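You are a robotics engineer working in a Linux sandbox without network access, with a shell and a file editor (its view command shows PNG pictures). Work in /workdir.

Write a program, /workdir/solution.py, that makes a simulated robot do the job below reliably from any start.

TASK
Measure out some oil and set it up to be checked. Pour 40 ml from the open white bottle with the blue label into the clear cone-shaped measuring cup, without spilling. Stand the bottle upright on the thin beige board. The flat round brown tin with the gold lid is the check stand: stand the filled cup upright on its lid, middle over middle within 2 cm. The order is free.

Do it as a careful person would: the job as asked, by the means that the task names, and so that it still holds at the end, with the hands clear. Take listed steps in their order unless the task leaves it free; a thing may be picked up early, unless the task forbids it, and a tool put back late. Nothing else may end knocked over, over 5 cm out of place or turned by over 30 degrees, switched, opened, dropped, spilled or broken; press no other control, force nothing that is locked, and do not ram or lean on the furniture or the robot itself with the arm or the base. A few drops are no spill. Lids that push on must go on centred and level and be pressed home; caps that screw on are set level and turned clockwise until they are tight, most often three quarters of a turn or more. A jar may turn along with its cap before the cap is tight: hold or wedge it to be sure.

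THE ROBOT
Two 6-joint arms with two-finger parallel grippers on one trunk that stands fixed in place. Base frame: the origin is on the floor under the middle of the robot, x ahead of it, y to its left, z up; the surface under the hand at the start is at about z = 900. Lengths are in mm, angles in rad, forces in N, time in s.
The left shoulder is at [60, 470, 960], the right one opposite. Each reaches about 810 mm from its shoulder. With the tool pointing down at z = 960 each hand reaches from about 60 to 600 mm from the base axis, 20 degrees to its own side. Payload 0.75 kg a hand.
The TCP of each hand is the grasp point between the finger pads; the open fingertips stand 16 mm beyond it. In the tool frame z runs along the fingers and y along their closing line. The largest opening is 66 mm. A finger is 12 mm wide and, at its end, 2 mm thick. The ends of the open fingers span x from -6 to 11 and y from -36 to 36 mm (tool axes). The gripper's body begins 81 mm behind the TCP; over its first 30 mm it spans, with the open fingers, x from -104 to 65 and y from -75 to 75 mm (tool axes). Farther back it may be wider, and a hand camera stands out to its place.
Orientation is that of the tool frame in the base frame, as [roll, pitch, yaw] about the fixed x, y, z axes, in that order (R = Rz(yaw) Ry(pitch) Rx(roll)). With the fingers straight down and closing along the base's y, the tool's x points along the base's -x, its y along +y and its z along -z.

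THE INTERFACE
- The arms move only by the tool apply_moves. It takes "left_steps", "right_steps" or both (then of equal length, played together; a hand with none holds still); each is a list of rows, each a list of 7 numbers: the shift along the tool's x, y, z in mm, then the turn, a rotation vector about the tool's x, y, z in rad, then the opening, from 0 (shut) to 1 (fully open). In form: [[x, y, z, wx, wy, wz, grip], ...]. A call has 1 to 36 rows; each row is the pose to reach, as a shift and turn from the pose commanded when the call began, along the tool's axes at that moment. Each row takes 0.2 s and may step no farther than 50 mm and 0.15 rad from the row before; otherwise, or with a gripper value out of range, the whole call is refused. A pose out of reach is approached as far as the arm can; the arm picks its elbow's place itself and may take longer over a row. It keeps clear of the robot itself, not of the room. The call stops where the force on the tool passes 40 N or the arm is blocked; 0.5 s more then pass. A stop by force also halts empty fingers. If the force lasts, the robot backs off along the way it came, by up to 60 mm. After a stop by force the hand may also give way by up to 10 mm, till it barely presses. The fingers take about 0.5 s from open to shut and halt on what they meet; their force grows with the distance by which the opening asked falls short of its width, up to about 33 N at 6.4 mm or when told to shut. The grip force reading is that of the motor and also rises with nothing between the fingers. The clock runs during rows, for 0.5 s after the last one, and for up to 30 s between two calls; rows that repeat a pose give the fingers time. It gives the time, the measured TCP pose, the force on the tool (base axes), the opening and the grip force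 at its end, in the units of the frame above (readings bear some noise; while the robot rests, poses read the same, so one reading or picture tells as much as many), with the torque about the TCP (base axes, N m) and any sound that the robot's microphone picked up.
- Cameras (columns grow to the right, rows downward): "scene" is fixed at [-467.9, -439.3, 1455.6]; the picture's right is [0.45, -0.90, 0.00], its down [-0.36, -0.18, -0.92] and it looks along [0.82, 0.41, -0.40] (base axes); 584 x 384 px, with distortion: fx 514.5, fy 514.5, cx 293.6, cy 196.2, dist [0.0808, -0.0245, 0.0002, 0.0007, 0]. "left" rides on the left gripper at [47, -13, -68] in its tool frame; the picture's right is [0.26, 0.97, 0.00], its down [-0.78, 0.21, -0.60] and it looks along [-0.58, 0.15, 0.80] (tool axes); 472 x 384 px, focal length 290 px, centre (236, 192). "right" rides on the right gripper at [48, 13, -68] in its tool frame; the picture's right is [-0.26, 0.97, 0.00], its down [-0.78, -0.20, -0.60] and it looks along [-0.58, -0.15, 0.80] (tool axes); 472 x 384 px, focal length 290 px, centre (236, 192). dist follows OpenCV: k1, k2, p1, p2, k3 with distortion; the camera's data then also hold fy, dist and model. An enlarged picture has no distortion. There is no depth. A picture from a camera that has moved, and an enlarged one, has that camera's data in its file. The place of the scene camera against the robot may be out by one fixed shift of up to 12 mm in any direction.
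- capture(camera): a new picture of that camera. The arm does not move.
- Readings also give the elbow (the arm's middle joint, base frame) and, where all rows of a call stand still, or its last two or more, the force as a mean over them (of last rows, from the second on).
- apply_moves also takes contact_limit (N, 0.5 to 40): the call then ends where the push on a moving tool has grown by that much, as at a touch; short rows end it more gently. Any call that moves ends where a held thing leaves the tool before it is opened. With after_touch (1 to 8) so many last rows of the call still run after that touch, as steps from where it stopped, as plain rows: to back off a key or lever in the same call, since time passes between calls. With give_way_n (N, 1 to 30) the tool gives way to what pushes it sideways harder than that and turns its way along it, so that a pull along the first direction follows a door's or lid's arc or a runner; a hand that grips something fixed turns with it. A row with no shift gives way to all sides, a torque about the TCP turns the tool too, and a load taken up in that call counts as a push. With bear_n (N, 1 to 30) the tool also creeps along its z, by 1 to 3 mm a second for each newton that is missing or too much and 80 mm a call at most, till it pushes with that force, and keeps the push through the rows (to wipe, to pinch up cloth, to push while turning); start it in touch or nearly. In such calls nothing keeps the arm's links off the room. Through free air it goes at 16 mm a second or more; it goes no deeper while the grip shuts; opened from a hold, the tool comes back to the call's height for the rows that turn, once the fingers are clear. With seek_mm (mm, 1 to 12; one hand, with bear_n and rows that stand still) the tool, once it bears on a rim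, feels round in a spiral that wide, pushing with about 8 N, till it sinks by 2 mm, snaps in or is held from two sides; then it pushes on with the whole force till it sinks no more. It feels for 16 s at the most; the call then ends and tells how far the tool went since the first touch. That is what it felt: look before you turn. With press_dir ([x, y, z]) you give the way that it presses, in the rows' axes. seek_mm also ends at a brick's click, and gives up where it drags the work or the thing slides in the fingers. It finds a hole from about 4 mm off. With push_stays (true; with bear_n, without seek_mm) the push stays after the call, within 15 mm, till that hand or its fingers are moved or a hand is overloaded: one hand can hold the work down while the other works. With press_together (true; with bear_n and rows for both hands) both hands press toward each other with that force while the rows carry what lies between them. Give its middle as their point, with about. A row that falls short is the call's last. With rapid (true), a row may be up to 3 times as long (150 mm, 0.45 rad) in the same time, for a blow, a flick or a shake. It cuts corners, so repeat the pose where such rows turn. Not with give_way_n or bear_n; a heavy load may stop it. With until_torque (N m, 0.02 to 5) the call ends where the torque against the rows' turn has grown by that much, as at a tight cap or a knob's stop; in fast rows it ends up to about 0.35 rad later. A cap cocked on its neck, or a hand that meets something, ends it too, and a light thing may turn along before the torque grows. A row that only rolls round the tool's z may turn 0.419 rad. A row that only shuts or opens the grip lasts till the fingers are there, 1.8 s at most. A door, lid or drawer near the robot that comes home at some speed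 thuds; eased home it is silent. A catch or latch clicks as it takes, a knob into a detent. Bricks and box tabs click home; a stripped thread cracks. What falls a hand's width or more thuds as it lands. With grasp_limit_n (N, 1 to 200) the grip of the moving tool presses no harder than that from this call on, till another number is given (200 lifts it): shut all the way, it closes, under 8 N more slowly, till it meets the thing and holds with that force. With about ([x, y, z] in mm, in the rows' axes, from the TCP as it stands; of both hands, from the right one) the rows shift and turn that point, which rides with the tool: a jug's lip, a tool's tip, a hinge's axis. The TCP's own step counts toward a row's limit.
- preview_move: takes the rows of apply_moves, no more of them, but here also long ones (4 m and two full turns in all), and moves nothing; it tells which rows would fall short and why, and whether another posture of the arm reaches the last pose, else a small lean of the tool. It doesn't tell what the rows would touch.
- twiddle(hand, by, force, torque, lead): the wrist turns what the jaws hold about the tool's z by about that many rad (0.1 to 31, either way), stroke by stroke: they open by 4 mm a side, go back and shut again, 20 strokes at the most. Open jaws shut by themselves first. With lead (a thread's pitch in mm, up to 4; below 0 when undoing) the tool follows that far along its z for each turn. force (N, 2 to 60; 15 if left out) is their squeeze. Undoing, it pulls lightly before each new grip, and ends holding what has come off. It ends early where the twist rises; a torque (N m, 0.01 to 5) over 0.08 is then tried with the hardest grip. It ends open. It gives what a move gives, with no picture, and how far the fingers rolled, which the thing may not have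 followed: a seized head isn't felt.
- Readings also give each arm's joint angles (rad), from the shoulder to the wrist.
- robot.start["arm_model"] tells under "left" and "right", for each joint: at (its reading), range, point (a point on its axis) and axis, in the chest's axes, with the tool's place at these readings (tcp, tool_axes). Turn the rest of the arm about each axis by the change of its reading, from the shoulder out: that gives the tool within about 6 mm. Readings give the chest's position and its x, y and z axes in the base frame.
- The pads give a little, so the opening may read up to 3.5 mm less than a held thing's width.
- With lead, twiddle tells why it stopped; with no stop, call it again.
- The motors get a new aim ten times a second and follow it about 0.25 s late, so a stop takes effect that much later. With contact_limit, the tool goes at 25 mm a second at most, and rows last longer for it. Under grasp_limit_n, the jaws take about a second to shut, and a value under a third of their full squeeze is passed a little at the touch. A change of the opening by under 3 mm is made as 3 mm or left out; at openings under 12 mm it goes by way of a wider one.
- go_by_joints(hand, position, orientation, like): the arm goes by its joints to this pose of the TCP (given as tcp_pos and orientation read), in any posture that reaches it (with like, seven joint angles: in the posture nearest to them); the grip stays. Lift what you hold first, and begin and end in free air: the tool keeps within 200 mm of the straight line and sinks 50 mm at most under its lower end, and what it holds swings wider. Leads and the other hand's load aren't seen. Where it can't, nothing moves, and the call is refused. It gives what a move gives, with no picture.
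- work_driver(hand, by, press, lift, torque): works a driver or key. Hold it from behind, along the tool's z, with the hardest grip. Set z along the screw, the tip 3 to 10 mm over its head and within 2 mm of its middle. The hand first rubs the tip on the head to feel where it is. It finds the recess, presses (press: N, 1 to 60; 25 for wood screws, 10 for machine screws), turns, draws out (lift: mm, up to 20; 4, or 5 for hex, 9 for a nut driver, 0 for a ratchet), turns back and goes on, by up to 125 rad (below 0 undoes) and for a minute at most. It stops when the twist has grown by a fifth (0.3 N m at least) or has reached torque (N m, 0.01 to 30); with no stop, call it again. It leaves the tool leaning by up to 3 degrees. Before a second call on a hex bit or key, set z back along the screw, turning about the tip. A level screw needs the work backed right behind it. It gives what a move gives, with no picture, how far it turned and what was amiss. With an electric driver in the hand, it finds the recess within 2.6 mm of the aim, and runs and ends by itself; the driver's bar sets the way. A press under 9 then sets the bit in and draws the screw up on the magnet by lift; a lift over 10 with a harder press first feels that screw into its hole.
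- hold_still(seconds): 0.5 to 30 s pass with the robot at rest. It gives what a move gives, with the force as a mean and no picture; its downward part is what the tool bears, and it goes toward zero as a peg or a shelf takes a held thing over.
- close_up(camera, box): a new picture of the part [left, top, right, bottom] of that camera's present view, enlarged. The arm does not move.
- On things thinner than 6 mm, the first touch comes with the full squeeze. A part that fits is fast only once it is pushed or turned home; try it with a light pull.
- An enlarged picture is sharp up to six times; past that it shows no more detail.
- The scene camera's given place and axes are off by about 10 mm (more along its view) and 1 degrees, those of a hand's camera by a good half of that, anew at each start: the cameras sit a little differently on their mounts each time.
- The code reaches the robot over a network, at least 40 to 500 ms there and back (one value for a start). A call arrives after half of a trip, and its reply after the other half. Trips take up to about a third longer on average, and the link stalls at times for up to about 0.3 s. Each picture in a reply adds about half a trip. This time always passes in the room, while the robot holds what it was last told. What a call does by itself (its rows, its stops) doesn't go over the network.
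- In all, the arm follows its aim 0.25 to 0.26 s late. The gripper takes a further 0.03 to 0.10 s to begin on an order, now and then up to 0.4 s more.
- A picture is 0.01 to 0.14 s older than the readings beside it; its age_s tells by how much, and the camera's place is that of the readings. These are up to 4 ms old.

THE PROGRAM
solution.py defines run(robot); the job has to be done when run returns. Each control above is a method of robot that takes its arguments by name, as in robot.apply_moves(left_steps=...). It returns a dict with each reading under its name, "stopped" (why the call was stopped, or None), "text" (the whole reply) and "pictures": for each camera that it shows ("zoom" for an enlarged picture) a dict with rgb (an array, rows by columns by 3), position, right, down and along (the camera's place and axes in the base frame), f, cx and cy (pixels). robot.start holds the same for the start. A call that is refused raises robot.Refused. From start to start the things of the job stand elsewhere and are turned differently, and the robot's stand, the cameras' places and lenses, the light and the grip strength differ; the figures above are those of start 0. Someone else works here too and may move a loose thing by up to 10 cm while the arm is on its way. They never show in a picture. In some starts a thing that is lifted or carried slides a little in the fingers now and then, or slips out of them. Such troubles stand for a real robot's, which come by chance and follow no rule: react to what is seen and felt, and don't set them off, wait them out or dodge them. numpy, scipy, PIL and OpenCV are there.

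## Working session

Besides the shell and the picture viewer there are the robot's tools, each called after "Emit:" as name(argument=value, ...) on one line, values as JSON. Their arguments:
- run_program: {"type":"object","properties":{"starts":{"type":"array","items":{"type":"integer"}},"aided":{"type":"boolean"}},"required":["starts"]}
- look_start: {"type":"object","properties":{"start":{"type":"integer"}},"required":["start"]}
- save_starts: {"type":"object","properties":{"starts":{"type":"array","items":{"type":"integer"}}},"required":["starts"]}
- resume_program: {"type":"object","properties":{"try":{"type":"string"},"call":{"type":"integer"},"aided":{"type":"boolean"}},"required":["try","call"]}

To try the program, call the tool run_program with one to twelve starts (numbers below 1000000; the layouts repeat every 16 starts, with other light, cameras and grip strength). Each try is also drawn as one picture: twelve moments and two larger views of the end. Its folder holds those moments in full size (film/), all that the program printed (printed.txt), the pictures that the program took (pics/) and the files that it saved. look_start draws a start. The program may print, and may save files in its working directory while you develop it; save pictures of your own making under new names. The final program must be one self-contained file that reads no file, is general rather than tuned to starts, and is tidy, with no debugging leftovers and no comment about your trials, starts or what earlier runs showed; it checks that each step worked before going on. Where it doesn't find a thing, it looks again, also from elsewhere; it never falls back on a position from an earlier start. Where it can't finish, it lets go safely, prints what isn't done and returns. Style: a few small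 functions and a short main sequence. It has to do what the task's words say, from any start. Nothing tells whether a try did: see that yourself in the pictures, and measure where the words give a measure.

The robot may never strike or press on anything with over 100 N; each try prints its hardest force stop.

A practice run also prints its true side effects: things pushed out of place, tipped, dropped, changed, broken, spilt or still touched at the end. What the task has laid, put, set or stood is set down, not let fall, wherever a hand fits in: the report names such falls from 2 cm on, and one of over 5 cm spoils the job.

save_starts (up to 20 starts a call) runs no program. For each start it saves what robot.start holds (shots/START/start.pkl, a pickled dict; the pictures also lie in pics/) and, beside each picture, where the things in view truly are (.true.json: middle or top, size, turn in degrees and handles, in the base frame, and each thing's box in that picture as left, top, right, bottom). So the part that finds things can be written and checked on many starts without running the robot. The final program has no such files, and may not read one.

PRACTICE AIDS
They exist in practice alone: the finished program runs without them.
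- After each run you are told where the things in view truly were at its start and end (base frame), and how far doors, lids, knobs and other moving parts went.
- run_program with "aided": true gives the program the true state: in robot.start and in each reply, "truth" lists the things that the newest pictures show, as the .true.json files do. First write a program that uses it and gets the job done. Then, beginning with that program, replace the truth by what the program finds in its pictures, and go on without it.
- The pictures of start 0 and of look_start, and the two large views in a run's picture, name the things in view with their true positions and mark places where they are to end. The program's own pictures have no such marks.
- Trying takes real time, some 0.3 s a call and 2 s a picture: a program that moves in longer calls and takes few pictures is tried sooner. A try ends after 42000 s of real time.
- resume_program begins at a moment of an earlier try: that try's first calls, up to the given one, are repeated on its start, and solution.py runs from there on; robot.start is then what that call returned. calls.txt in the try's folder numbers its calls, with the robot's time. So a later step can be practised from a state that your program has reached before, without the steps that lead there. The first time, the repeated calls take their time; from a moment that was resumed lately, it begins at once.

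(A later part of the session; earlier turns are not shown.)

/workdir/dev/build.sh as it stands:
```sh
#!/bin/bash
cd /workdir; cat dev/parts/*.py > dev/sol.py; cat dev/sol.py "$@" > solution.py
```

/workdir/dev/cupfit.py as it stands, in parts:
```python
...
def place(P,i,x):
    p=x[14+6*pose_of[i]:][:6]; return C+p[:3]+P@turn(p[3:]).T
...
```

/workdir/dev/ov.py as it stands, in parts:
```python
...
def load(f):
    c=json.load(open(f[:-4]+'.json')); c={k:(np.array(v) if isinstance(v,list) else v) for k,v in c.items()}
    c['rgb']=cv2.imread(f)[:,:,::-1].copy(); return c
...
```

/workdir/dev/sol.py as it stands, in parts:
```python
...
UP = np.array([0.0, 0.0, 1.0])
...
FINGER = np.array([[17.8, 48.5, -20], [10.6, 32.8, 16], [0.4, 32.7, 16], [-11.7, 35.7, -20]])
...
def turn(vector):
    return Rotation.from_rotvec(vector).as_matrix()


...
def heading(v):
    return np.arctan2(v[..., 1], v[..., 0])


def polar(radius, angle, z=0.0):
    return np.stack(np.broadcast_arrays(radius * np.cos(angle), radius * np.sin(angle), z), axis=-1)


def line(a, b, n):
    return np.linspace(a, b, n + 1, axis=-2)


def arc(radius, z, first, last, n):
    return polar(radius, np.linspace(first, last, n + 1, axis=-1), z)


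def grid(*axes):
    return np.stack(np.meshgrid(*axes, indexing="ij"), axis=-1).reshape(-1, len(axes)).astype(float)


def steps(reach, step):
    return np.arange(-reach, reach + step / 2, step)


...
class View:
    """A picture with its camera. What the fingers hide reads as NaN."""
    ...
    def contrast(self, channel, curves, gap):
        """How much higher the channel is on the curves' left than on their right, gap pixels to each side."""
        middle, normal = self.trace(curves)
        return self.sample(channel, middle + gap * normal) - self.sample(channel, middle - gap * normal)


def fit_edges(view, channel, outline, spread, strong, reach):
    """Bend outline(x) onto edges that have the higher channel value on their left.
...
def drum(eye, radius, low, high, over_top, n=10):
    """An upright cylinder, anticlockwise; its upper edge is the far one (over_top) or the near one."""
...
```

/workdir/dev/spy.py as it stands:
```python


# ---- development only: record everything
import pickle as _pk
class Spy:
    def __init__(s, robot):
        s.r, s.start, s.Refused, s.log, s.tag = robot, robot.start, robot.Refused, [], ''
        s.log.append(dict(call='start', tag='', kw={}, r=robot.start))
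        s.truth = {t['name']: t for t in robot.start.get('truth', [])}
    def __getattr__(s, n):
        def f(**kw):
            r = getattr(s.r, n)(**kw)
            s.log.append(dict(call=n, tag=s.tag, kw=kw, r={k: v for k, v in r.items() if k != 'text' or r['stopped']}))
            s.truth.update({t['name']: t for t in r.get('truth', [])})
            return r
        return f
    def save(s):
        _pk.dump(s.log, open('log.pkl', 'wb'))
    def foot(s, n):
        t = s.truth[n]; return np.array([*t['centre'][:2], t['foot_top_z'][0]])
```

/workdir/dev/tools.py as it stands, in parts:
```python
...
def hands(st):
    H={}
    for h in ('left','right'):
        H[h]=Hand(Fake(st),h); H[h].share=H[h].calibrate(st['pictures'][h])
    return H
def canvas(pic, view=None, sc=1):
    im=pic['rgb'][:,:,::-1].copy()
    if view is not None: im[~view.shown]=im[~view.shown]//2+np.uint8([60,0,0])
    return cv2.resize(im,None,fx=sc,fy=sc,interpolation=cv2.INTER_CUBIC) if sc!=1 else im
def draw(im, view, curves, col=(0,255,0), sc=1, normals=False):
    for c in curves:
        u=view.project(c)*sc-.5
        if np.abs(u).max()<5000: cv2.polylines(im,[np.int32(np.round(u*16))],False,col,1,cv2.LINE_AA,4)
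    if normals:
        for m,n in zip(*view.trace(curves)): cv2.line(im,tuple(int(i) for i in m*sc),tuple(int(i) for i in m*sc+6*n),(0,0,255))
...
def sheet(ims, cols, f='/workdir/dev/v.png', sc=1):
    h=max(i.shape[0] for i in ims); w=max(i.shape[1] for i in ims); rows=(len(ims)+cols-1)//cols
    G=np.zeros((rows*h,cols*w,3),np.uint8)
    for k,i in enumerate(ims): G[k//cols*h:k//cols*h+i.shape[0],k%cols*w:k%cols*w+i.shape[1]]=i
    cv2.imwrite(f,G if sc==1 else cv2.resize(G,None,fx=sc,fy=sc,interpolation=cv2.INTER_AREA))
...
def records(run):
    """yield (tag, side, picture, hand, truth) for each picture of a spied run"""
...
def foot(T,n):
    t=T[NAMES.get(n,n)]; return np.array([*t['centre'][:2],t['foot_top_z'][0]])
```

```bash
cd /workdir; cat runs/012_start0/printed.txt
```

```text
0.2 252 986 every row is in reach
0.2 200 1000 right hand would fall short: row 6 (row 6: the arm would meet the robot's body; short by 8.0 mm and 0.017 rad; no clear posture reaches the last pose from here; it does with the tool turned by [-0.035, -0.017, -0.262] rad about the base axes)
0.2 170 1005 right hand would fall short: row 5, 6 (row 5: the arm would meet the robot's body; short by 11.0 mm and 0.017 rad; no clear posture reaches the last pose from here; it does with the tool turned by [-0.087, 0.157, -0.175] rad about the base axes)
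0.2 200 1150 every row is in reach
0.3 252 986 every row is in reach
0.3 200 1000 right hand would fall short: row 6 (row 6: the arm would meet the robot's body; short by 5.0 mm and 0.0 rad; no clear posture reaches the last pose from here; it does with the tool turned by [-0.07, -0.017, -0.244] rad about the base axes)
0.3 170 1005 right hand would fall short: row 5, 6 (row 5: the arm would meet the robot's body; short by 7.0 mm and 0.0 rad; no clear posture reaches the last pose from here; it does with the tool turned by [-0.105, 0.157, -0.175] rad about the base axes)
0.3 200 1150 every row is in reach
0.45 252 986 every row is in reach
0.45 200 1000 every row is in reach
0.45 170 1005 right hand would fall short: row 6 (row 6: the arm would meet the robot's body; short by 27.0 mm and 0.0 rad; no clear posture reaches the last pose from here; it does with the tool turned by [-0.105, -0.035, -0.244] rad about the base axes)
0.45 200 1150 every row is in reach
right hand would fall short: row 6 (row 6: the arm can't take that pose from this posture; short by 32.0 mm and 0.14 rad; another posture of the arm reaches the last pose)
right hand would fall short: row 6 (row 6: the arm can't take that pose from this posture; short by 64.0 mm and 0.262 rad; another posture of the arm reaches the last pose)
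```

```bash
cd /workdir/dev
cat > t.py <<'E'
from tools import *
log=pickle.load(open('/workdir/runs/011_start0/log.pkl','rb')); st=log[0]['r']
print([k for k in log[1]['r']])
C={h:(np.array(st[h+'_tcp_pos']),Rotation.from_euler('xyz',st[h+'_orientation']).as_matrix()) for h in('left','right')}
for e in log[1:]:
    if e['call']!='apply_moves': continue
    h='left' if 'left_steps' in e['kw'] else 'right'; w=np.array(e['kw'][h+'_steps'][-1]); p,R=C[h]; C[h]=p,R=p+R@w[:3],R@turn(w[3:6])
    r=e['r']; Rm=Rotation.from_euler('xyz',r[h+'_orientation']).as_matrix()
    print(h[0],len(e['kw'][h+'_steps']),'t',r['t'],'meas-cmd',np.array(r[h+'_tcp_pos'])-p,Rotation.from_matrix(R.T@Rm).as_rotvec().round(3)*1000,np.array(r[h+'_joint angles']))
E
python3 t.py; grep -n "joint" ../runs/007_start7/printed.txt | head -5; head -30 ../runs/007_start7/calls.txt | cut -c1-200; sed -n 1,40p base.py
```

```text
['stopped', 't', 'left_tcp_pos', 'left_orientation', 'left_wrist_force', 'left_ft_torque', 'left_opening', 'left_gripper_force', 'left_joint angles', 'left_elbow', 'right_tcp_pos', 'right_orientation', 'right_wrist_force', 'right_ft_torque', 'right_opening', 'right_gripper_force', 'right_joint angles', 'right_elbow', "left joints allow a turn about the tool's z of", 'chest position', 'chest axes', 'truth', 'pictures']
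l 9 t 2.7 meas-cmd [-1.35  4.06 -4.11] [-8. 19. -4.] [ 0.89  0.29  0.    1.08  0.    1.39 -0.03]
l 4 t 4.4 meas-cmd [-1.96  4.49  1.15] [-8.  4. -1.] [ 0.9   0.86  0.    0.29  0.01  1.67 -0.03]
l 1 t 5.5 meas-cmd [-2.23  2.84 -1.45] [-8.  4.  3.] [ 0.9   0.86  0.    0.33  0.01  1.65 -0.03]
l 3 t 7.5 meas-cmd [ -2.5    1.24 -17.9 ] [-5. 41.  6.] [ 0.89  0.37  0.    1.4   0.03  0.75 -0.04]
l 1 t 8.6 meas-cmd [ -2.36   1.49 -18.47] [-6. 40.  8.] [ 0.89  0.34  0.    1.42  0.03  0.73 -0.05]
l 4 t 10.8 meas-cmd [-2.92  6.57 -2.41] [-2.  1.  8.] [ 1.07  0.39  0.    1.3  -0.45  0.91  0.79]
l 1 t 11.9 meas-cmd [-2.36  7.31 -2.67] [-9. -1.  4.] [ 1.07  0.44  0.    1.28 -0.45  0.92  0.79]
l 6 t 14.8 meas-cmd [-5.01  3.98 -0.87] [-1.  6.  7.] [ 0.78  0.44  0.    1.27  0.36  0.87 -0.6 ]
l 1 t 15.8 meas-cmd [-3.8   3.22  0.93] [-1.  2.  9.] [ 0.77  0.44  0.    1.27  0.36  0.86 -0.61]
l 3 t 17.8 meas-cmd [ -1.4    4.44 -19.9 ] [-4. 38.  4.] [ 0.89  0.42  0.    1.54  0.04  0.5  -0.06]
l 1 t 19.1 meas-cmd [ -0.95   3.87 -19.65] [-8. 38.  5.] [ 0.89  0.38  0.    1.55  0.04  0.49 -0.06]
l 3 t 21.6 meas-cmd [-2.75  6.52 -8.8 ] [-7. 13.  8.] [ 1.03  0.38  0.    1.52 -0.48  0.6   0.72]
l 1 t 22.6 meas-cmd [-3.36  6.23 -1.73] [-10.   3.   3.] [ 1.03  0.39  0.    1.5  -0.49  0.61  0.73]
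l 1 t 23.7 meas-cmd [-4.49  5.02  0.79] [-8. -1.  5.] [ 1.03  0.4   0.    1.5  -0.48  0.61  0.71]
l 4 t 26.5 meas-cmd [-4.6   3.51 -0.65] [-7.  0.  2.] [ 0.89  0.46  0.    0.66  0.01  1.72 -0.03]
r 6 t 28.6 meas-cmd [ 1.42  1.61 -3.37] [ 4. 15.  6.] [ 0.63 -0.29  0.    1.6   0.01  1.44 -0.04]
r 3 t 31.1 meas-cmd [ 0.75  2.21 -2.65] [ 0. 17.  3.] [ 0.62 -0.44  0.    2.09  0.06  0.79 -0.09]
r 2 t 33.5 meas-cmd [ 1.66  1.98 -2.15] [-7. 10. -4.] [ 0.6  -0.46  0.    2.38  0.25  0.28 -0.29]
1 2.0 s apply_moves
2 4.3 s apply_moves
3 5.6 s apply_moves
4 6.5 s apply_moves
5 8.3 s apply_moves
6 9.4 s apply_moves
7 10.9 s apply_moves
8 12.8 s apply_moves
9 13.8 s apply_moves
10 14.0 s capture
11 17.9 s apply_moves
12 19.6 s apply_moves
13 20.4 s apply_moves
14 20.6 s close_up
15 21.9 s apply_moves
16 23.9 s apply_moves
17 24.8 s apply_moves
18 26.9 s apply_moves
19 27.8 s apply_moves
20 27.9 s close_up
21 28.9 s apply_moves
22 29.0 s close_up
23 29.9 s apply_moves
24 30.1 s close_up
25 31.0 s apply_moves
26 31.1 s close_up
27 32.1 s apply_moves
28 32.2 s close_up
29 33.1 s apply_moves
30 33.3 s close_up
import numpy as np, cv2, pickle, json
from scipy.spatial.transform import Rotation as Rot

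def tool(az, pitch, roll=0.0):
    """tool z at azimuth az, pitch below horizontal; roll about the tool's z"""
    z = np.array([np.cos(az)*np.cos(pitch), np.sin(az)*np.cos(pitch), -np.sin(pitch)])
    y = np.array([-np.sin(az), np.cos(az), 0.0])
    return np.column_stack([np.cross(y, z), y, z]) @ Rot.from_rotvec([0, 0, roll]).as_matrix()

class Arm:
    def __init__(s, robot, side):
        s.robot, s.side, s.grip = robot, side, 1.0
        s.read(robot.start)
    def read(s, r):
        s.r = r
        s.p = np.array(r[s.side+'_tcp_pos'], float)
        s.R = Rot.from_euler('xyz', r[s.side+'_orientation']).as_matrix()
        return r
    def rel(s, p, R, step=30, turn=0.12, grip=None, **kw):
        if grip is not None: s.grip = grip
        d = s.R.T @ (np.array(p, float) - s.p); w = Rot.from_matrix(s.R.T @ R).as_rotvec()
        n = int(max(1, np.ceil(np.linalg.norm(d)/step), np.ceil(np.linalg.norm(w)/turn)))
        assert n <= 36, n
        rows = [[*(d*k/n), *(w*k/n), s.grip] for k in range(1, n+1)]
        r = s.read(s.robot.apply_moves(**{s.side+'_steps': [[float(v) for v in x] for x in rows]}, **kw))
        if r['stopped']: print('STOP', r['stopped'])
        return r
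    def go(s, p, R, fix=1, **kw):
        r = s.rel(p, R, **kw)
        for _ in range(fix):
            print('   err', np.round(s.p-p,1), np.round(np.degrees(Rot.from_matrix(s.R@R.T).as_rotvec()),2))
            r = s.rel(p, R, **kw)
        print(s.side, 'at', s.p, 'err', np.round(s.p-p,1), np.round(np.degrees(Rot.from_matrix(s.R@R.T).as_rotvec()),2), 'F', r[s.side+'_wrist_force'], 't', r['t'])
        return r

def project(cam, P):
    q = (np.atleast_2d(P) - cam['position']) @ np.array([cam['right'], cam['down'], cam['along']]).T
    x, y = q[:,0]/q[:,2], q[:,1]/q[:,2]
    if 'dist' in cam:
        k1,k2,p1,p2,k3 = cam['dist']; r2 = x*x+y*y; g = 1+k1*r2+k2*r2**2+k3*r2**3
```

```bash
cd /workdir; cat > dev/parts/40_hand.py <<'E'


# ---------------------------------------------------------------- the hands
# A place is [x, y, z, pitch, roll]: the fingers always point away from the shoulder, which keeps the wrist calm.

def aim(azimuth, pitch, roll=0.0):
    """Tool axes with the fingers along azimuth and pitched down, then rolled about them."""
    z, y = polar(np.cos(pitch), azimuth, -np.sin(pitch)), polar(1, azimuth + np.pi / 2)
    return np.column_stack([np.cross(y, z), y, z]) @ turn(roll * UP)


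def camera_pose(picture):
    u, _, v = np.linalg.svd([picture["right"], picture["down"], picture["along"]])
    return np.array(picture["position"], float), u @ v


class Hand:
    def __init__(self, robot, side):
        self.robot, self.side, self.grip = robot, side, 1.0
        start = robot.start
        self.shoulder = np.array(start["chest position"]) + start["arm_model"][side]["point"][1]
        self.read(start)
        self.told = self.place
        self.whole = start["pictures"][side]
        eye, axes = camera_pose(self.whole)
        self.given_mount = self.mount = (eye - self.pos) @ self.rot, axes @ self.rot
        self.fingers = []

    def read(self, reply):
        self.pos = np.array(reply[self.side + "_tcp_pos"], float)
        self.rot = Rotation.from_euler("xyz", reply[self.side + "_orientation"]).as_matrix()
        self.opening, self.time = reply[self.side + "_opening"], reply["t"]
        level = aim(self.azimuth(self.pos), 0).T @ self.rot
        pitch = np.arctan2(level[0, 2], level[2, 2])
        self.place = np.r_[self.pos, pitch, np.arctan2(level[1, 0], level[1, 1])]

    def azimuth(self, point):
        return heading(point[:3] - self.shoulder)

    def axes(self, place):
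        return aim(self.azimuth(place), *place[3:])

    def play(self, way, **options):
        """Command these places, one a row. Returns why the call was stopped, if it was."""
        axes = self.axes(self.told)
        rows = [[*((place - self.told)[:3] @ axes), *Rotation.from_matrix(axes.T @ self.axes(place)).as_rotvec(),
                 self.grip] for place in way]
        reply = self.robot.apply_moves(**{self.side + "_steps": np.array(rows).tolist()}, **options)
        self.read(reply)
        self.told = self.place if reply["stopped"] else way[-1]
        return reply["stopped"]

    def shift(self, change, speed=30.0):
        """Change the commanded place along a straight line; speed is in mm a row."""
        goal = self.told + change
        swing = Rotation.from_matrix(self.axes(self.told).T @ self.axes(goal)).magnitude()
        rows = int(np.ceil(max(np.linalg.norm(change[:3]) / speed, swing / min(speed / 200, 0.11), 1)))
        for part in np.array_split(line(self.told, goal, rows)[1:], 1 + rows // 37):
            stopped = self.play(part)
            if stopped:
                return stopped

    def go(self, place, speed=30.0, within=5.0, tries=4):
        """Move, and make up for what the soft joints leave undone."""
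        for _ in range(tries):
            stopped = self.shift(place - self.place, speed)
            if stopped or np.linalg.norm(place[:3] - self.pos) < within:
                return stopped

    def view_of(self, picture):
        """The picture as a View, with the camera's mount as the fingers showed it."""
        eye, axes = camera_pose(picture)
        self.rot = axes.T @ self.given_mount[1]
        self.pos = eye - self.rot @ self.given_mount[0]
        hidden = [self.pos + polygon @ self.rot.T for polygon in self.fingers if self.grip == 1]
        return View(picture, self.pos + self.rot @ self.mount[0], self.mount[1] @ self.rot.T, hidden)

    def look(self, at=None, across=None):
        """A new view; with a point and a size in mm, an enlarged one of that part."""
        if at is None:
            return self.view_of(self.robot.capture(camera=self.side)["pictures"][self.side])
        whole = self.whole
        q = self.mount[1] @ ((at - self.pos) @ self.rot - self.mount[0])
        size = np.array(whole["rgb"].shape[1::-1], float)
        half = size / 2 * np.clip(across * whole["f"] / max(q[2], 1) / size[1], 0.2, 1)
        middle = np.clip([whole["cx"], whole["cy"]] + whole["f"] * q[:2] / max(q[2], 1), half, size - half)
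        box = [int(round(v)) for v in (*(middle - half), *(middle + half))]
        return self.view_of(self.robot.close_up(camera=self.side, box=box)["pictures"]["zoom"])

    def vantage(self, point, distance, elevation):
        """The place from which the camera sees the point just beyond the fingertips."""
        reach = np.linalg.norm((point - self.shoulder)[:2])
        elevation = max(elevation, np.arccos(np.clip((reach - 120) / distance, 0, 1)))
        way, pitch = self.azimuth(point), min(elevation + 0.37, np.pi / 2)
        eye = point - polar(distance * np.cos(elevation), way, -distance * np.sin(elevation))
        return np.r_[eye - aim(way, pitch) @ (self.mount[0] * [1, 0, 1]), pitch, 0]

    def calibrate(self, picture):
        """Find how the camera really sits on the gripper, from the outline of the open fingers."""
        eye, axes = self.given_mount
        view = View(picture, eye, axes)
        edges = [line(a, b, n) for finger in (FINGER[::-1], FINGER * [1, -1, 1])
                 for a, b, n in zip(finger, finger[1:], (12, 5, 12))]
        shifts = grid(steps(18, 2), steps(14, 2), steps(15, 5))
        rise = view.contrast(view.light, [edge - shifts[:, None] for edge in edges], 4)
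        eye_shift = shifts[np.clip(np.nan_to_num(rise), -0.5, 0.5).mean(axis=1).argmax()]
        x, share = fit_edges(view, view.light,
                             lambda x: [(edge - eye - eye_shift - x[:3]) @ turn(x[3:]) + eye for edge in edges],
                             np.array([5, 5, 5, 0.006, 0.006, 0.006]), 0.4, 10)
        self.mount = eye + eye_shift + x[:3], axes @ turn(x[3:]).T
        whole = np.vstack([1.9 * FINGER[0] - 0.9 * FINGER[1], FINGER[1:3], 2.2 * FINGER[3] - 1.2 * FINGER[2], [-20, 70, -50]])
        self.fingers = [whole, whole * [1, -1, 1]]
        return share
E
cat > dev/e9.py <<'E'
def run(robot):
    robot = Spy(robot)
    np.set_printoptions(precision=3, suppress=True, linewidth=200)
    L, R = Hand(robot, 'left'), Hand(robot, 'right')
    def at(r, az, z, p, roll=0): return np.r_[R.shoulder + polar(r, az, z-960), p, roll]
    def rep(s=''):
        r = robot.log[-1]['r']; print(s, r['t'], r['stopped'], 'off', R.place-R.told, np.array(r['right_joint angles'])[[0,1,3,4,5,6]], r.get('text', '')[:100])
    print(R.place)
    R.go(at(400, 0.3, 1150, 1.1), tries=1); rep()
    R.go(at(400, 0.3, 1050, 0.2), tries=1); rep('cross')
    R.go(at(300, 0.1, 1030, 0.2), tries=1); rep()
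    R.go(at(252, 0.35, 990, 0.2)); rep()
    for k in range(8):
        R.shift(np.r_[polar(-5, 0.35, 2), 0, 0]); rep('back')
    R.shift(np.r_[0, 0, 120, 0, 0]); rep('up')
    R.go(at(400, 0.6, 1200, 1.1), tries=1); rep()
    R.go(at(600, 0.9, 1120, 0.2), tries=1); rep('cross')
    R.go(at(735, 0.9, 1080, 0.2), tries=2); rep()
    R.go(at(735, 0.9, 1030, 0.0, -0.8), tries=2); rep()
    for k in range(6):
        R.shift(np.r_[0, 0, 0, 0, -0.01]); rep('roll')
    for k in range(4):
        R.shift(np.r_[0, 0, 0, 0, 0.02]); rep('roll back')
    for k in range(6):
        R.shift(np.r_[0, 0, 0, 0, -0.02]); rep('roll')
    R.go(at(400, 0.6, 1200, 1.1), tries=1); rep('cross')
E
dev/build.sh dev/spy.py dev/e9.py
```

```text
(no output)
```

Emit:
run_program(starts=[13], aided=true)

```text
start 13: the program ran to its end; ended at 46 s after 35 calls; force stops 0; side effects: none; picture: runs/013_start13/film.png
truly, at the start (base frame, mm): oil bottle middle [301.0, -227.0, 979.0], turned -46.0 degrees; measuring cup middle [299.0, -51.0, 938.0], turned -35.0 degrees; batch board middle [374.0, -354.0, 903.0], turned 168.0 degrees; wax tin middle [355.0, 156.0, 914.0], turned 56.0 degrees; lid middle [300.0, -130.0, 908.0], turned -90.0 degrees; hinge arm middle [547.0, -329.0, 940.0], turned to -0.0 degrees (shut 0.0, open 100.0); hinge arm middle [547.0, -411.0, 940.0], turned to -0.0 degrees (shut 0.0, open 100.0); cup hinge middle [565.0, -328.0, 910.0], turned -88.0 degrees; door panel middle [644.0, 328.0, 963.0], turned -90.0 degrees; hinge arm middle [625.0, -329.0, 940.0], turned to -0.0 degrees (shut 0.0, open 100.0); cup hinge middle [565.0, -412.0, 910.0], turned -93.0 degrees; door panel middle [644.0, 331.0, 945.0], turned -91.0 degrees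; door panel middle [645.0, 337.0, 927.0], turned -89.0 degrees
truly, at the end (base frame, mm): oil bottle middle [301.0, -227.0, 979.0], turned -46.0 degrees; measuring cup middle [299.0, -51.0, 938.0], turned -35.0 degrees; batch board middle [374.0, -354.0, 903.0], turned 168.0 degrees; wax tin middle [355.0, 156.0, 914.0], turned 56.0 degrees; hinge arm middle [547.0, -329.0, 940.0], turned to -0.0 degrees (shut 0.0, open 100.0); lid middle [300.0, -130.0, 908.0], turned -90.0 degrees; hinge arm middle [547.0, -411.0, 940.0], turned to -0.0 degrees (shut 0.0, open 100.0); cup hinge middle [565.0, -328.0, 910.0], turned -88.0 degrees; hinge arm middle [625.0, -329.0, 940.0], turned to -0.0 degrees (shut 0.0, open 100.0); cup hinge middle [565.0, -412.0, 910.0], turned -93.0 degrees; hinge arm middle [625.0, -412.0, 940.0], turned to -0.0 degrees (shut 0.0, open 100.0); cup hinge middle [643.0, -328.0, 910.0], turned -86.0 degrees; hinge arm middle [703.0, -328.0, 940.0], turned to -0.0 degrees (shut 0.0, open 100.0); hinge tray middle [655.0, -370.0, 914.0], turned -90.0 degrees; air valve lever middle [787.0, -142.0, 1120.0], turned to 90.0 degrees (shut 0.0, open 90.0); cup hinge middle [643.0, -412.0, 910.0], turned -90.0 degrees
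truly, parts that move: hinge arm turns from 0 (shut) to 100 (open) degrees: -0 at the start, -0 to -0 on the way, -0 at the end; hinge arm turns from 0 (shut) to 100 (open) degrees: -0 at the start, -0 to -0 on the way, -0 at the end; hinge arm turns from 0 (shut) to 100 (open) degrees: -0 at the start, -0 to -0 on the way, -0 at the end; hinge arm turns from 0 (shut) to 100 (open) degrees: -0 at the start, -0 to -0 on the way, -0 at the end; hinge arm turns from 0 (shut) to 100 (open) degrees: -0 at the start, -0 to -0 on the way, -0 at the end; hinge arm turns from 0 (shut) to 100 (open) degrees: -0 at the start, -0 to -0 on the way, -0 at the end; emergency stop button slides from 0 (shut) to 12 (open) mm: 0 at the start, 0 to 0 on the way, 0 at the end; drill head switch turns from 0 (shut) to 90 (open) degrees: 0 at the start, 0 to 0 on the way, 0 at the end
   -0.013  0.006] [ 0.339 -1.276  3.054 -0.175 -0.021  0.169] 
back 14.4 None off [ 1.886  1.025  0.3   -0.012  0.007] [ 0.347 -1.323  3.054 -0.171  0.03   0.166] 
back 15.4 None off [ 1.483  0.639 -0.7   -0.01   0.005] [ 0.358 -1.389  3.053 -0.161  0.099  0.157] 
up 16.9 None off [-1.617 -0.061 -3.5   -0.015  0.007] [ 0.403 -1.346  2.66  -0.143  0.447  0.134] 
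 19.5 None off [-3.052 -2.018 -0.8   -0.01   0.004] [ 0.597 -0.091  1.26   0.003  1.506 -0.005] 
cross 22.0 None off [-0.718 -2.414 -0.5    0.016 -0.005] [ 0.897  0.195  1.635 -0.012 -0.033  0.003] 
 23.9 None off [ 0.499 -2.659 -0.     0.01  -0.008] [ 0.899  0.712  0.956  0.     0.096 -0.003] 
 27.3 None off [ 1.432  1.451 -3.3    0.008 -0.007] [ 0.902  0.789  1.14  -0.009 -0.349 -0.796] 
roll 28.2 None off [ 1.432  1.051 -4.1    0.009 -0.004] [ 0.902  0.789  1.141 -0.002 -0.349 -0.81 ] 
roll 29.1 None off [ 1.332  1.051 -4.3    0.011 -0.005] [ 0.902  0.789  1.141  0.    -0.349 -0.82 ] 
roll 30.1 None off [ 1.332  1.051 -4.5    0.011 -0.005] [ 0.902  0.789  1.141  0.    -0.349 -0.831] 
roll 30.9 None off [ 1.332  1.051 -4.6    0.011 -0.003] [ 0.902  0.789  1.141  0.    -0.349 -0.84 ] 
roll 31.9 None off [ 1.432  1.151 -4.5    0.011 -0.003] [ 0.902  0.789  1.141  0.    -0.349 -0.852] 
roll 32.8 None off [ 1.432  1.251 -4.6    0.011 -0.004] [ 0.902  0.789  1.141  0.    -0.349 -0.86 ] 
roll back 33.7 None off [ 1.532  1.151 -4.9    0.012 -0.01 ] [ 0.902  0.789  1.141  0.003 -0.349 -0.85 ] 
roll back 34.6 None off [ 1.732  0.851 -5.4    0.012 -0.012] [ 0.902  0.789  1.143  0.007 -0.349 -0.838] 
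roll back 35.5 None off [ 1.432  0.651 -4.6    0.006 -0.008] [ 0.902  0.789  1.145  0.012 -0.356 -0.817] 
roll back 36.5 None off [ 0.432  1.451 -4.9    0.006 -0.009] [ 0.902  0.789  1.145 -0.01  -0.358 -0.777] 
roll 37.4 None off [ 0.432  1.351 -5.2    0.008  0.005] [ 0.902  0.789  1.145 -0.01  -0.356 -0.782] 
roll 38.4 None off [ 0.432  1.251 -5.7    0.011  0.003] [ 0.902  0.789  1.147 -0.01  -0.354 -0.805] 
roll 39.3 None off [ 0.332  1.251 -5.8    0.011  0.   ] [ 0.902  0.789  1.147 -0.009 -0.354 -0.827] 
roll 40.2 None off [ 0.332  1.251 -6.     0.011 -0.001] [ 0.902  0.789  1.145 -0.009 -0.353 -0.85 ] 
roll 41.1 None off [ 0.232  1.151 -6.5    0.013 -0.004] [ 0.902  0.791  1.145 -0.009 -0.353 -0.873] 
roll 42.0 None off [ 0.232  1.151 -6.5    0.013 -0.001] [ 0.902  0.791  1.145 -0.009 -0.353 -0.89 ] 
cross 45.5 None off [  2.698   5.494 -10.7     0.018  -0.003] [ 0.604 -0.079  1.272  0.     1.484 -0.003]
```

```bash
cd /workdir; cat runs/013_start13/printed.txt
```

```text
[ 273.9   -224.5   1182.6      1.58     0.853]
 2.2 None off [ 1.065  2.292 -4.1    0.016  0.009] [ 0.3   -0.131  1.499  0.009  1.318  0.002] 
cross 4.8 None off [ 0.631 -1.316  4.5   -0.003  0.009] [ 0.286 -0.351  2.512 -0.028 -0.408  0.023] 
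 6.5 None off [ 2.33   2.634 -1.7    0.     0.011] [ 0.112 -0.684  2.84  -0.007 -0.38   0.007] 
 7.9 None off [ 3.908 -1.676 -0.1   -0.003  0.008] [ 0.304 -0.883  3.039 -0.091 -0.389  0.075] 
back 8.8 None off [ 2.704 -0.162  0.6   -0.012  0.007] [ 0.314 -0.946  3.047 -0.096 -0.342  0.082] 
back 9.7 None off [ 2.001  1.153  0.6   -0.011  0.006] [ 0.321 -1.009  3.051 -0.101 -0.284  0.087] 
back 10.6 None off [ 1.498  1.367  1.8   -0.013  0.007] [ 0.323 -1.08   3.051 -0.124 -0.213  0.112] 
back 11.5 None off [ 0.995  1.482  1.6   -0.015  0.007] [ 0.328 -1.147  3.054 -0.15  -0.154  0.14 ] 
back 12.4 None off [ 0.892  1.196  1.9   -0.015  0.009] [ 0.333 -1.211  3.054 -0.157 -0.087  0.152] 
back 13.5 None off [ 0.989  0.61   1.6   -0.013  0.006] [ 0.339 -1.276  3.054 -0.175 -0.021  0.169] 
back 14.4 None off [ 1.886  1.025  0.3   -0.012  0.007] [ 0.347 -1.323  3.054 -0.171  0.03   0.166] 
back 15.4 None off [ 1.483  0.639 -0.7   -0.01   0.005] [ 0.358 -1.389  3.053 -0.161  0.099  0.157] 
up 16.9 None off [-1.617 -0.061 -3.5   -0.015  0.007] [ 0.403 -1.346  2.66  -0.143  0.447  0.134] 
 19.5 None off [-3.052 -2.018 -0.8   -0.01   0.004] [ 0.597 -0.091  1.26   0.003  1.506 -0.005] 
cross 22.0 None off [-0.718 -2.414 -0.5    0.016 -0.005] [ 0.897  0.195  1.635 -0.012 -0.033  0.003] 
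 23.9 None off [ 0.499 -2.659 -0.     0.01  -0.008] [ 0.899  0.712  0.956  0.     0.096 -0.003] 
 27.3 None off [ 1.432  1.451 -3.3    0.008 -0.007] [ 0.902  0.789  1.14  -0.009 -0.349 -0.796] 
roll 28.2 None off [ 1.432  1.051 -4.1    0.009 -0.004] [ 0.902  0.789  1.141 -0.002 -0.349 -0.81 ] 
roll 29.1 None off [ 1.332  1.051 -4.3    0.011 -0.005] [ 0.902  0.789  1.141  0.    -0.349 -0.82 ] 
roll 30.1 None off [ 1.332  1.051 -4.5    0.011 -0.005] [ 0.902  0.789  1.141  0.    -0.349 -0.831] 
roll 30.9 None off [ 1.332  1.051 -4.6    0.011 -0.003] [ 0.902  0.789  1.141  0.    -0.349 -0.84 ] 
roll 31.9 None off [ 1.432  1.151 -4.5    0.011 -0.003] [ 0.902  0.789  1.141  0.    -0.349 -0.852] 
roll 32.8 None off [ 1.432  1.251 -4.6    0.011 -0.004] [ 0.902  0.789  1.141  0.    -0.349 -0.86 ] 
roll back 33.7 None off [ 1.532  1.151 -4.9    0.012 -0.01 ] [ 0.902  0.789  1.141  0.003 -0.349 -0.85 ] 
roll back 34.6 None off [ 1.732  0.851 -5.4    0.012 -0.012] [ 0.902  0.789  1.143  0.007 -0.349 -0.838] 
roll back 35.5 None off [ 1.432  0.651 -4.6    0.006 -0.008] [ 0.902  0.789  1.145  0.012 -0.356 -0.817] 
roll back 36.5 None off [ 0.432  1.451 -4.9    0.006 -0.009] [ 0.902  0.789  1.145 -0.01  -0.358 -0.777] 
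roll 37.4 None off [ 0.432  1.351 -5.2    0.008  0.005] [ 0.902  0.789  1.145 -0.01  -0.356 -0.782] 
roll 38.4 None off [ 0.432  1.251 -5.7    0.011  0.003] [ 0.902  0.789  1.147 -0.01  -0.354 -0.805] 
roll 39.3 None off [ 0.332  1.251 -5.8    0.011  0.   ] [ 0.902  0.789  1.147 -0.009 -0.354 -0.827] 
roll 40.2 None off [ 0.332  1.251 -6.     0.011 -0.001] [ 0.902  0.789  1.145 -0.009 -0.353 -0.85 ] 
roll 41.1 None off [ 0.232  1.151 -6.5    0.013 -0.004] [ 0.902  0.791  1.145 -0.009 -0.353 -0.873] 
roll 42.0 None off [ 0.232  1.151 -6.5    0.013 -0.001] [ 0.902  0.791  1.145 -0.009 -0.353 -0.89 ] 
cross 45.5 None off [  2.698   5.494 -10.7     0.018  -0.003] [ 0.604 -0.079  1.272  0.     1.484 -0.003] 
```

```bash
cd /workdir/dev
./build.sh; cat > t.py <<'E'
from tools import *
recs=list(records('/workdir/runs/011_start0'))[8:]
V=[h.view_of(p) for _,_,p,h,_ in recs]; T=recs[0][4]; B=foot(T,'bottle')
def off(i): i+=0; return np.array([472*(i%4),384*(i//4)])-.5
def dist(u,curve):
    a,b=curve[:-1],curve[1:]; d=b-a; t=np.clip(((u-a)*d).sum(1)/(d*d).sum(1),0,1); return np.linalg.norm(a+t[:,None]*d-u,axis=1).min()
# joint fit: label edges + ring edges + mouth, poses per camera place
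ims=[]
for k in range(3):
    v=V[2*k]; eye=v.eye-B
    def lab(x): return [B+x[:3]+c[::-1]@turn(np.r_[x[3:5],0]).T for c in drum(eye-x[:3],30,26,89.7,False)]
    x,sh=fit_edges(v,v.warm,lab,np.array([15,15,8,.02,.02]),.15,14)
    P=lambda c:B+x[:3]+c@turn(np.r_[x[3:5],0]).T
    z=V[2*k+1]; w=heading(eye)
    def ring(y): return [P(arc(17.5+y[0],138+y[1],w-1.45,w+1.45,20)+polar(y[2],w+np.pi/2))]
    y,s2=fit_edges(z,z.warm,ring,np.array([3,5,3.]),.15,14)
    def mouth(y): return [P(arc(14+y[0],158+y[1],w+1.3,w+2*np.pi-1.3,20)+polar(y[2],w+np.pi/2))]
    m,s3=fit_edges(z,z.light,mouth,np.array([3,5,3.]),.3,14)
    print(x*[1,1,1,57,57],sh,'ring',y+[17.5,138,0],s2,'mouth',m+[14,158,0],s3)
    im=canvas(recs[2*k+1][2]); draw(im,z,ring(y)+mouth(m)); ims.append(im)
sheet(ims,3)
log=pickle.load(open('/workdir/runs/007_start7/log.pkl','rb')); print(type(log),len(log)); print([ (type(e), list(e.keys()) if isinstance(e,dict) else len(e)) for e in log[:3]])
E
python3 t.py; sed -n 40,80p base.py
```

```text
[-1.09 -3.87  1.76  0.56  0.55] 0.575 ring [ 16.02 136.13   0.03] 1.0 mouth [ 13.11 153.01   0.09] 1.0
[-0.39 -1.52  0.28  0.8   1.35] 0.65 ring [ 16.09 135.49  -0.1 ] 1.0 mouth [ 18.05 157.18   2.92] 0.4
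[-0.3  -1.2   1.21  1.07  1.37] 0.625 ring [ 14.26 134.61  -0.15] 1.0 mouth [ 14.31 156.6    3.05] 0.4
<class 'list'> 16
[(<class 'dict'>, ['tag', 'side', 'cam', 'truth', 'r']), (<class 'dict'>, ['tag', 'side', 'cam', 'truth', 'r']), (<class 'dict'>, ['tag', 'side', 'cam', 'truth', 'r'])]
        k1,k2,p1,p2,k3 = cam['dist']; r2 = x*x+y*y; g = 1+k1*r2+k2*r2**2+k3*r2**3
        x, y = x*g+2*p1*x*y+p2*(r2+2*x*x), y*g+p1*(r2+2*y*y)+2*p2*x*y
    return np.column_stack([cam['cx']+cam['f']*x, cam['cy']+cam.get('fy',cam['f'])*y])

def truth(r):
    return {t['name']: t for t in r['truth']}

LOG = []
def snap(robot, side, tag, box=None):
    r = robot.capture(camera=side) if box is None else robot.close_up(camera=side, box=[int(b) for b in box])
    cam = r['pictures'][side if box is None else 'zoom']
    LOG.append(dict(tag=tag, side=side, cam=cam, truth=r.get('truth'), r={k: v for k, v in r.items() if k not in ('pictures', 'text', 'truth')}))
    pickle.dump(LOG, open('log.pkl', 'wb'))
    return cam
```

View /workdir/dev/v.png

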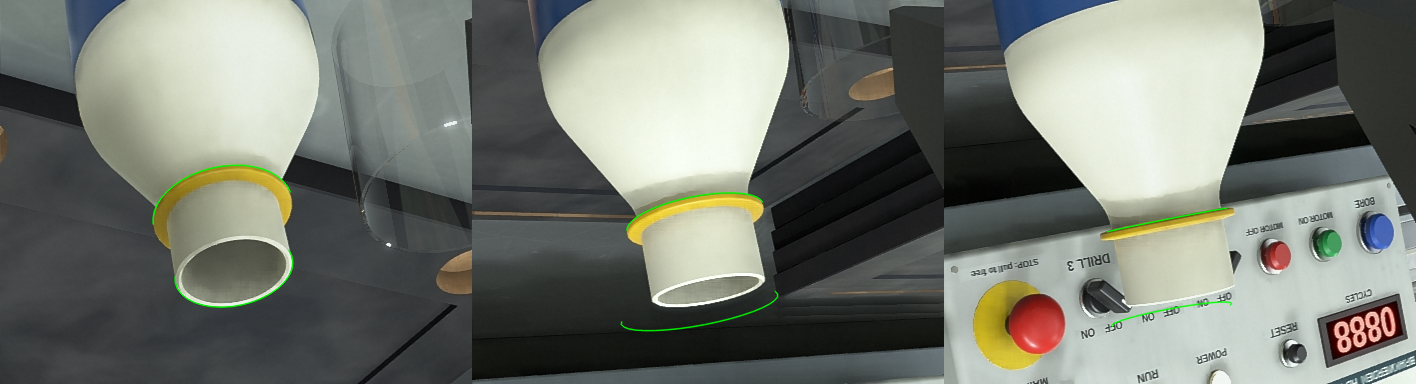

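```bash
cd /workdir/dev; cat > t.py <<'E'
from tools import *
recs=list(records('/workdir/runs/011_start0'))[8:]
V=[h.view_of(p) for _,_,p,h,_ in recs]; T=recs[0][4]; B=foot(T,'bottle')
ims=[]
for k in range(2):
    v=V[2*k]; eye=v.eye-B
    def lab(x): return [B+x[:3]+c[::-1]@turn(np.r_[x[3:5],0]).T for c in drum(eye-x[:3],30,26+x[5],89.7,False)]
    x,sh=fit_edges(v,v.warm,lab,np.array([15,15,8,.02,.02,3]),.15,14); print(x,sh)
    P=lambda c:B+x[:3]+c@turn(np.r_[x[3:5],0]).T
    w=heading(eye)
    im=canvas(recs[2*k][2],sc=2.5); draw(im,v,lab(x)+[P(arc(r,z,w-1,w+1,20)) for r,z in((30,0),(30,5),(30,105))]+[P(arc(r,z,0,6.3,30)) for r,z in((16,136),(13.1,153))],sc=2.5); ims.append(im[:,300:850])
log=pickle.load(open('/workdir/runs/007_start7/log.pkl','rb'))
H=hands(start(7)); print([ (e['tag'],e['side']) for e in log])
e=log[-2]; h=H['left']; v=h.view_of(e['cam']); C=np.array([425,-99,900.]); w=heading(v.eye-C)
RI=lambda z:26.8+.074*z
def oil(x):
    eye=v.eye-C-x[:3]; w=heading(eye); hf=np.arccos(28/np.linalg.norm(eye[:2])); lo,hi=1.2,23+x[5]
    a,b=arc(RI(lo),lo,w-hf,w+hf,14),arc(RI(hi),hi,w+hf,w-hf,14)
    return [C+x[:3]+c@turn(np.r_[x[3:5],0]).T for c in (a,line(a[-1],b[0],5),b,line(b[-1],a[0],5))]
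x,sh=fit_edges(v,v.warm,oil,np.array([15,15,10,.02,.02,8]),.15,25); print('oil',x,sh)
P=lambda c:C+x[:3]+c@turn(np.r_[x[3:5],0]).T
T7={t['name']:t for t in e['truth']}; yaw=np.radians(T7['measuring cup']['yaw'])
RO=lambda z:27.7+.0707*z
im=canvas(e['cam'],sc=2.5); draw(im,v,oil(x)+[P(arc(33,75,0,6.3,40)),P(arc(27.7,0,w-1.4,w+1.4,20)),P(arc(RI(23+x[5]),23+x[5],w+1.4,w+4.9,20))]+[P(arc(RO(z),z,yaw-2.277,yaw-1.82,5)) for z in(11.8,21.9,31.6,40.6,49.3,57.6,65.6)],sc=2.5); ims.append(im[:,300:1000])
cv2.imwrite('v.png',np.hstack(ims))
E
python3 t.py
```

```text
[-1.56 -4.22  1.08  0.    0.02  0.95] 0.55
[-1.29 -2.29  0.17  0.01  0.03  0.8 ] 0.625
[('held', 'right'), ('empty', 'left'), ('t0', 'left'), ('t1', 'left'), ('t2', 'left'), ('t3', 'left'), ('t4', 'left'), ('t5', 'left'), ('t6', 'left'), ('t7', 'left'), ('t8', 'left'), ('t9', 'left'), ('t10', 'left'), ('t11', 'left'), ('end', 'left'), ('end2', 'left')]
oil [ 12.48  -0.72 -15.15   0.04  -0.01   4.41] 0.6052631578947368
```

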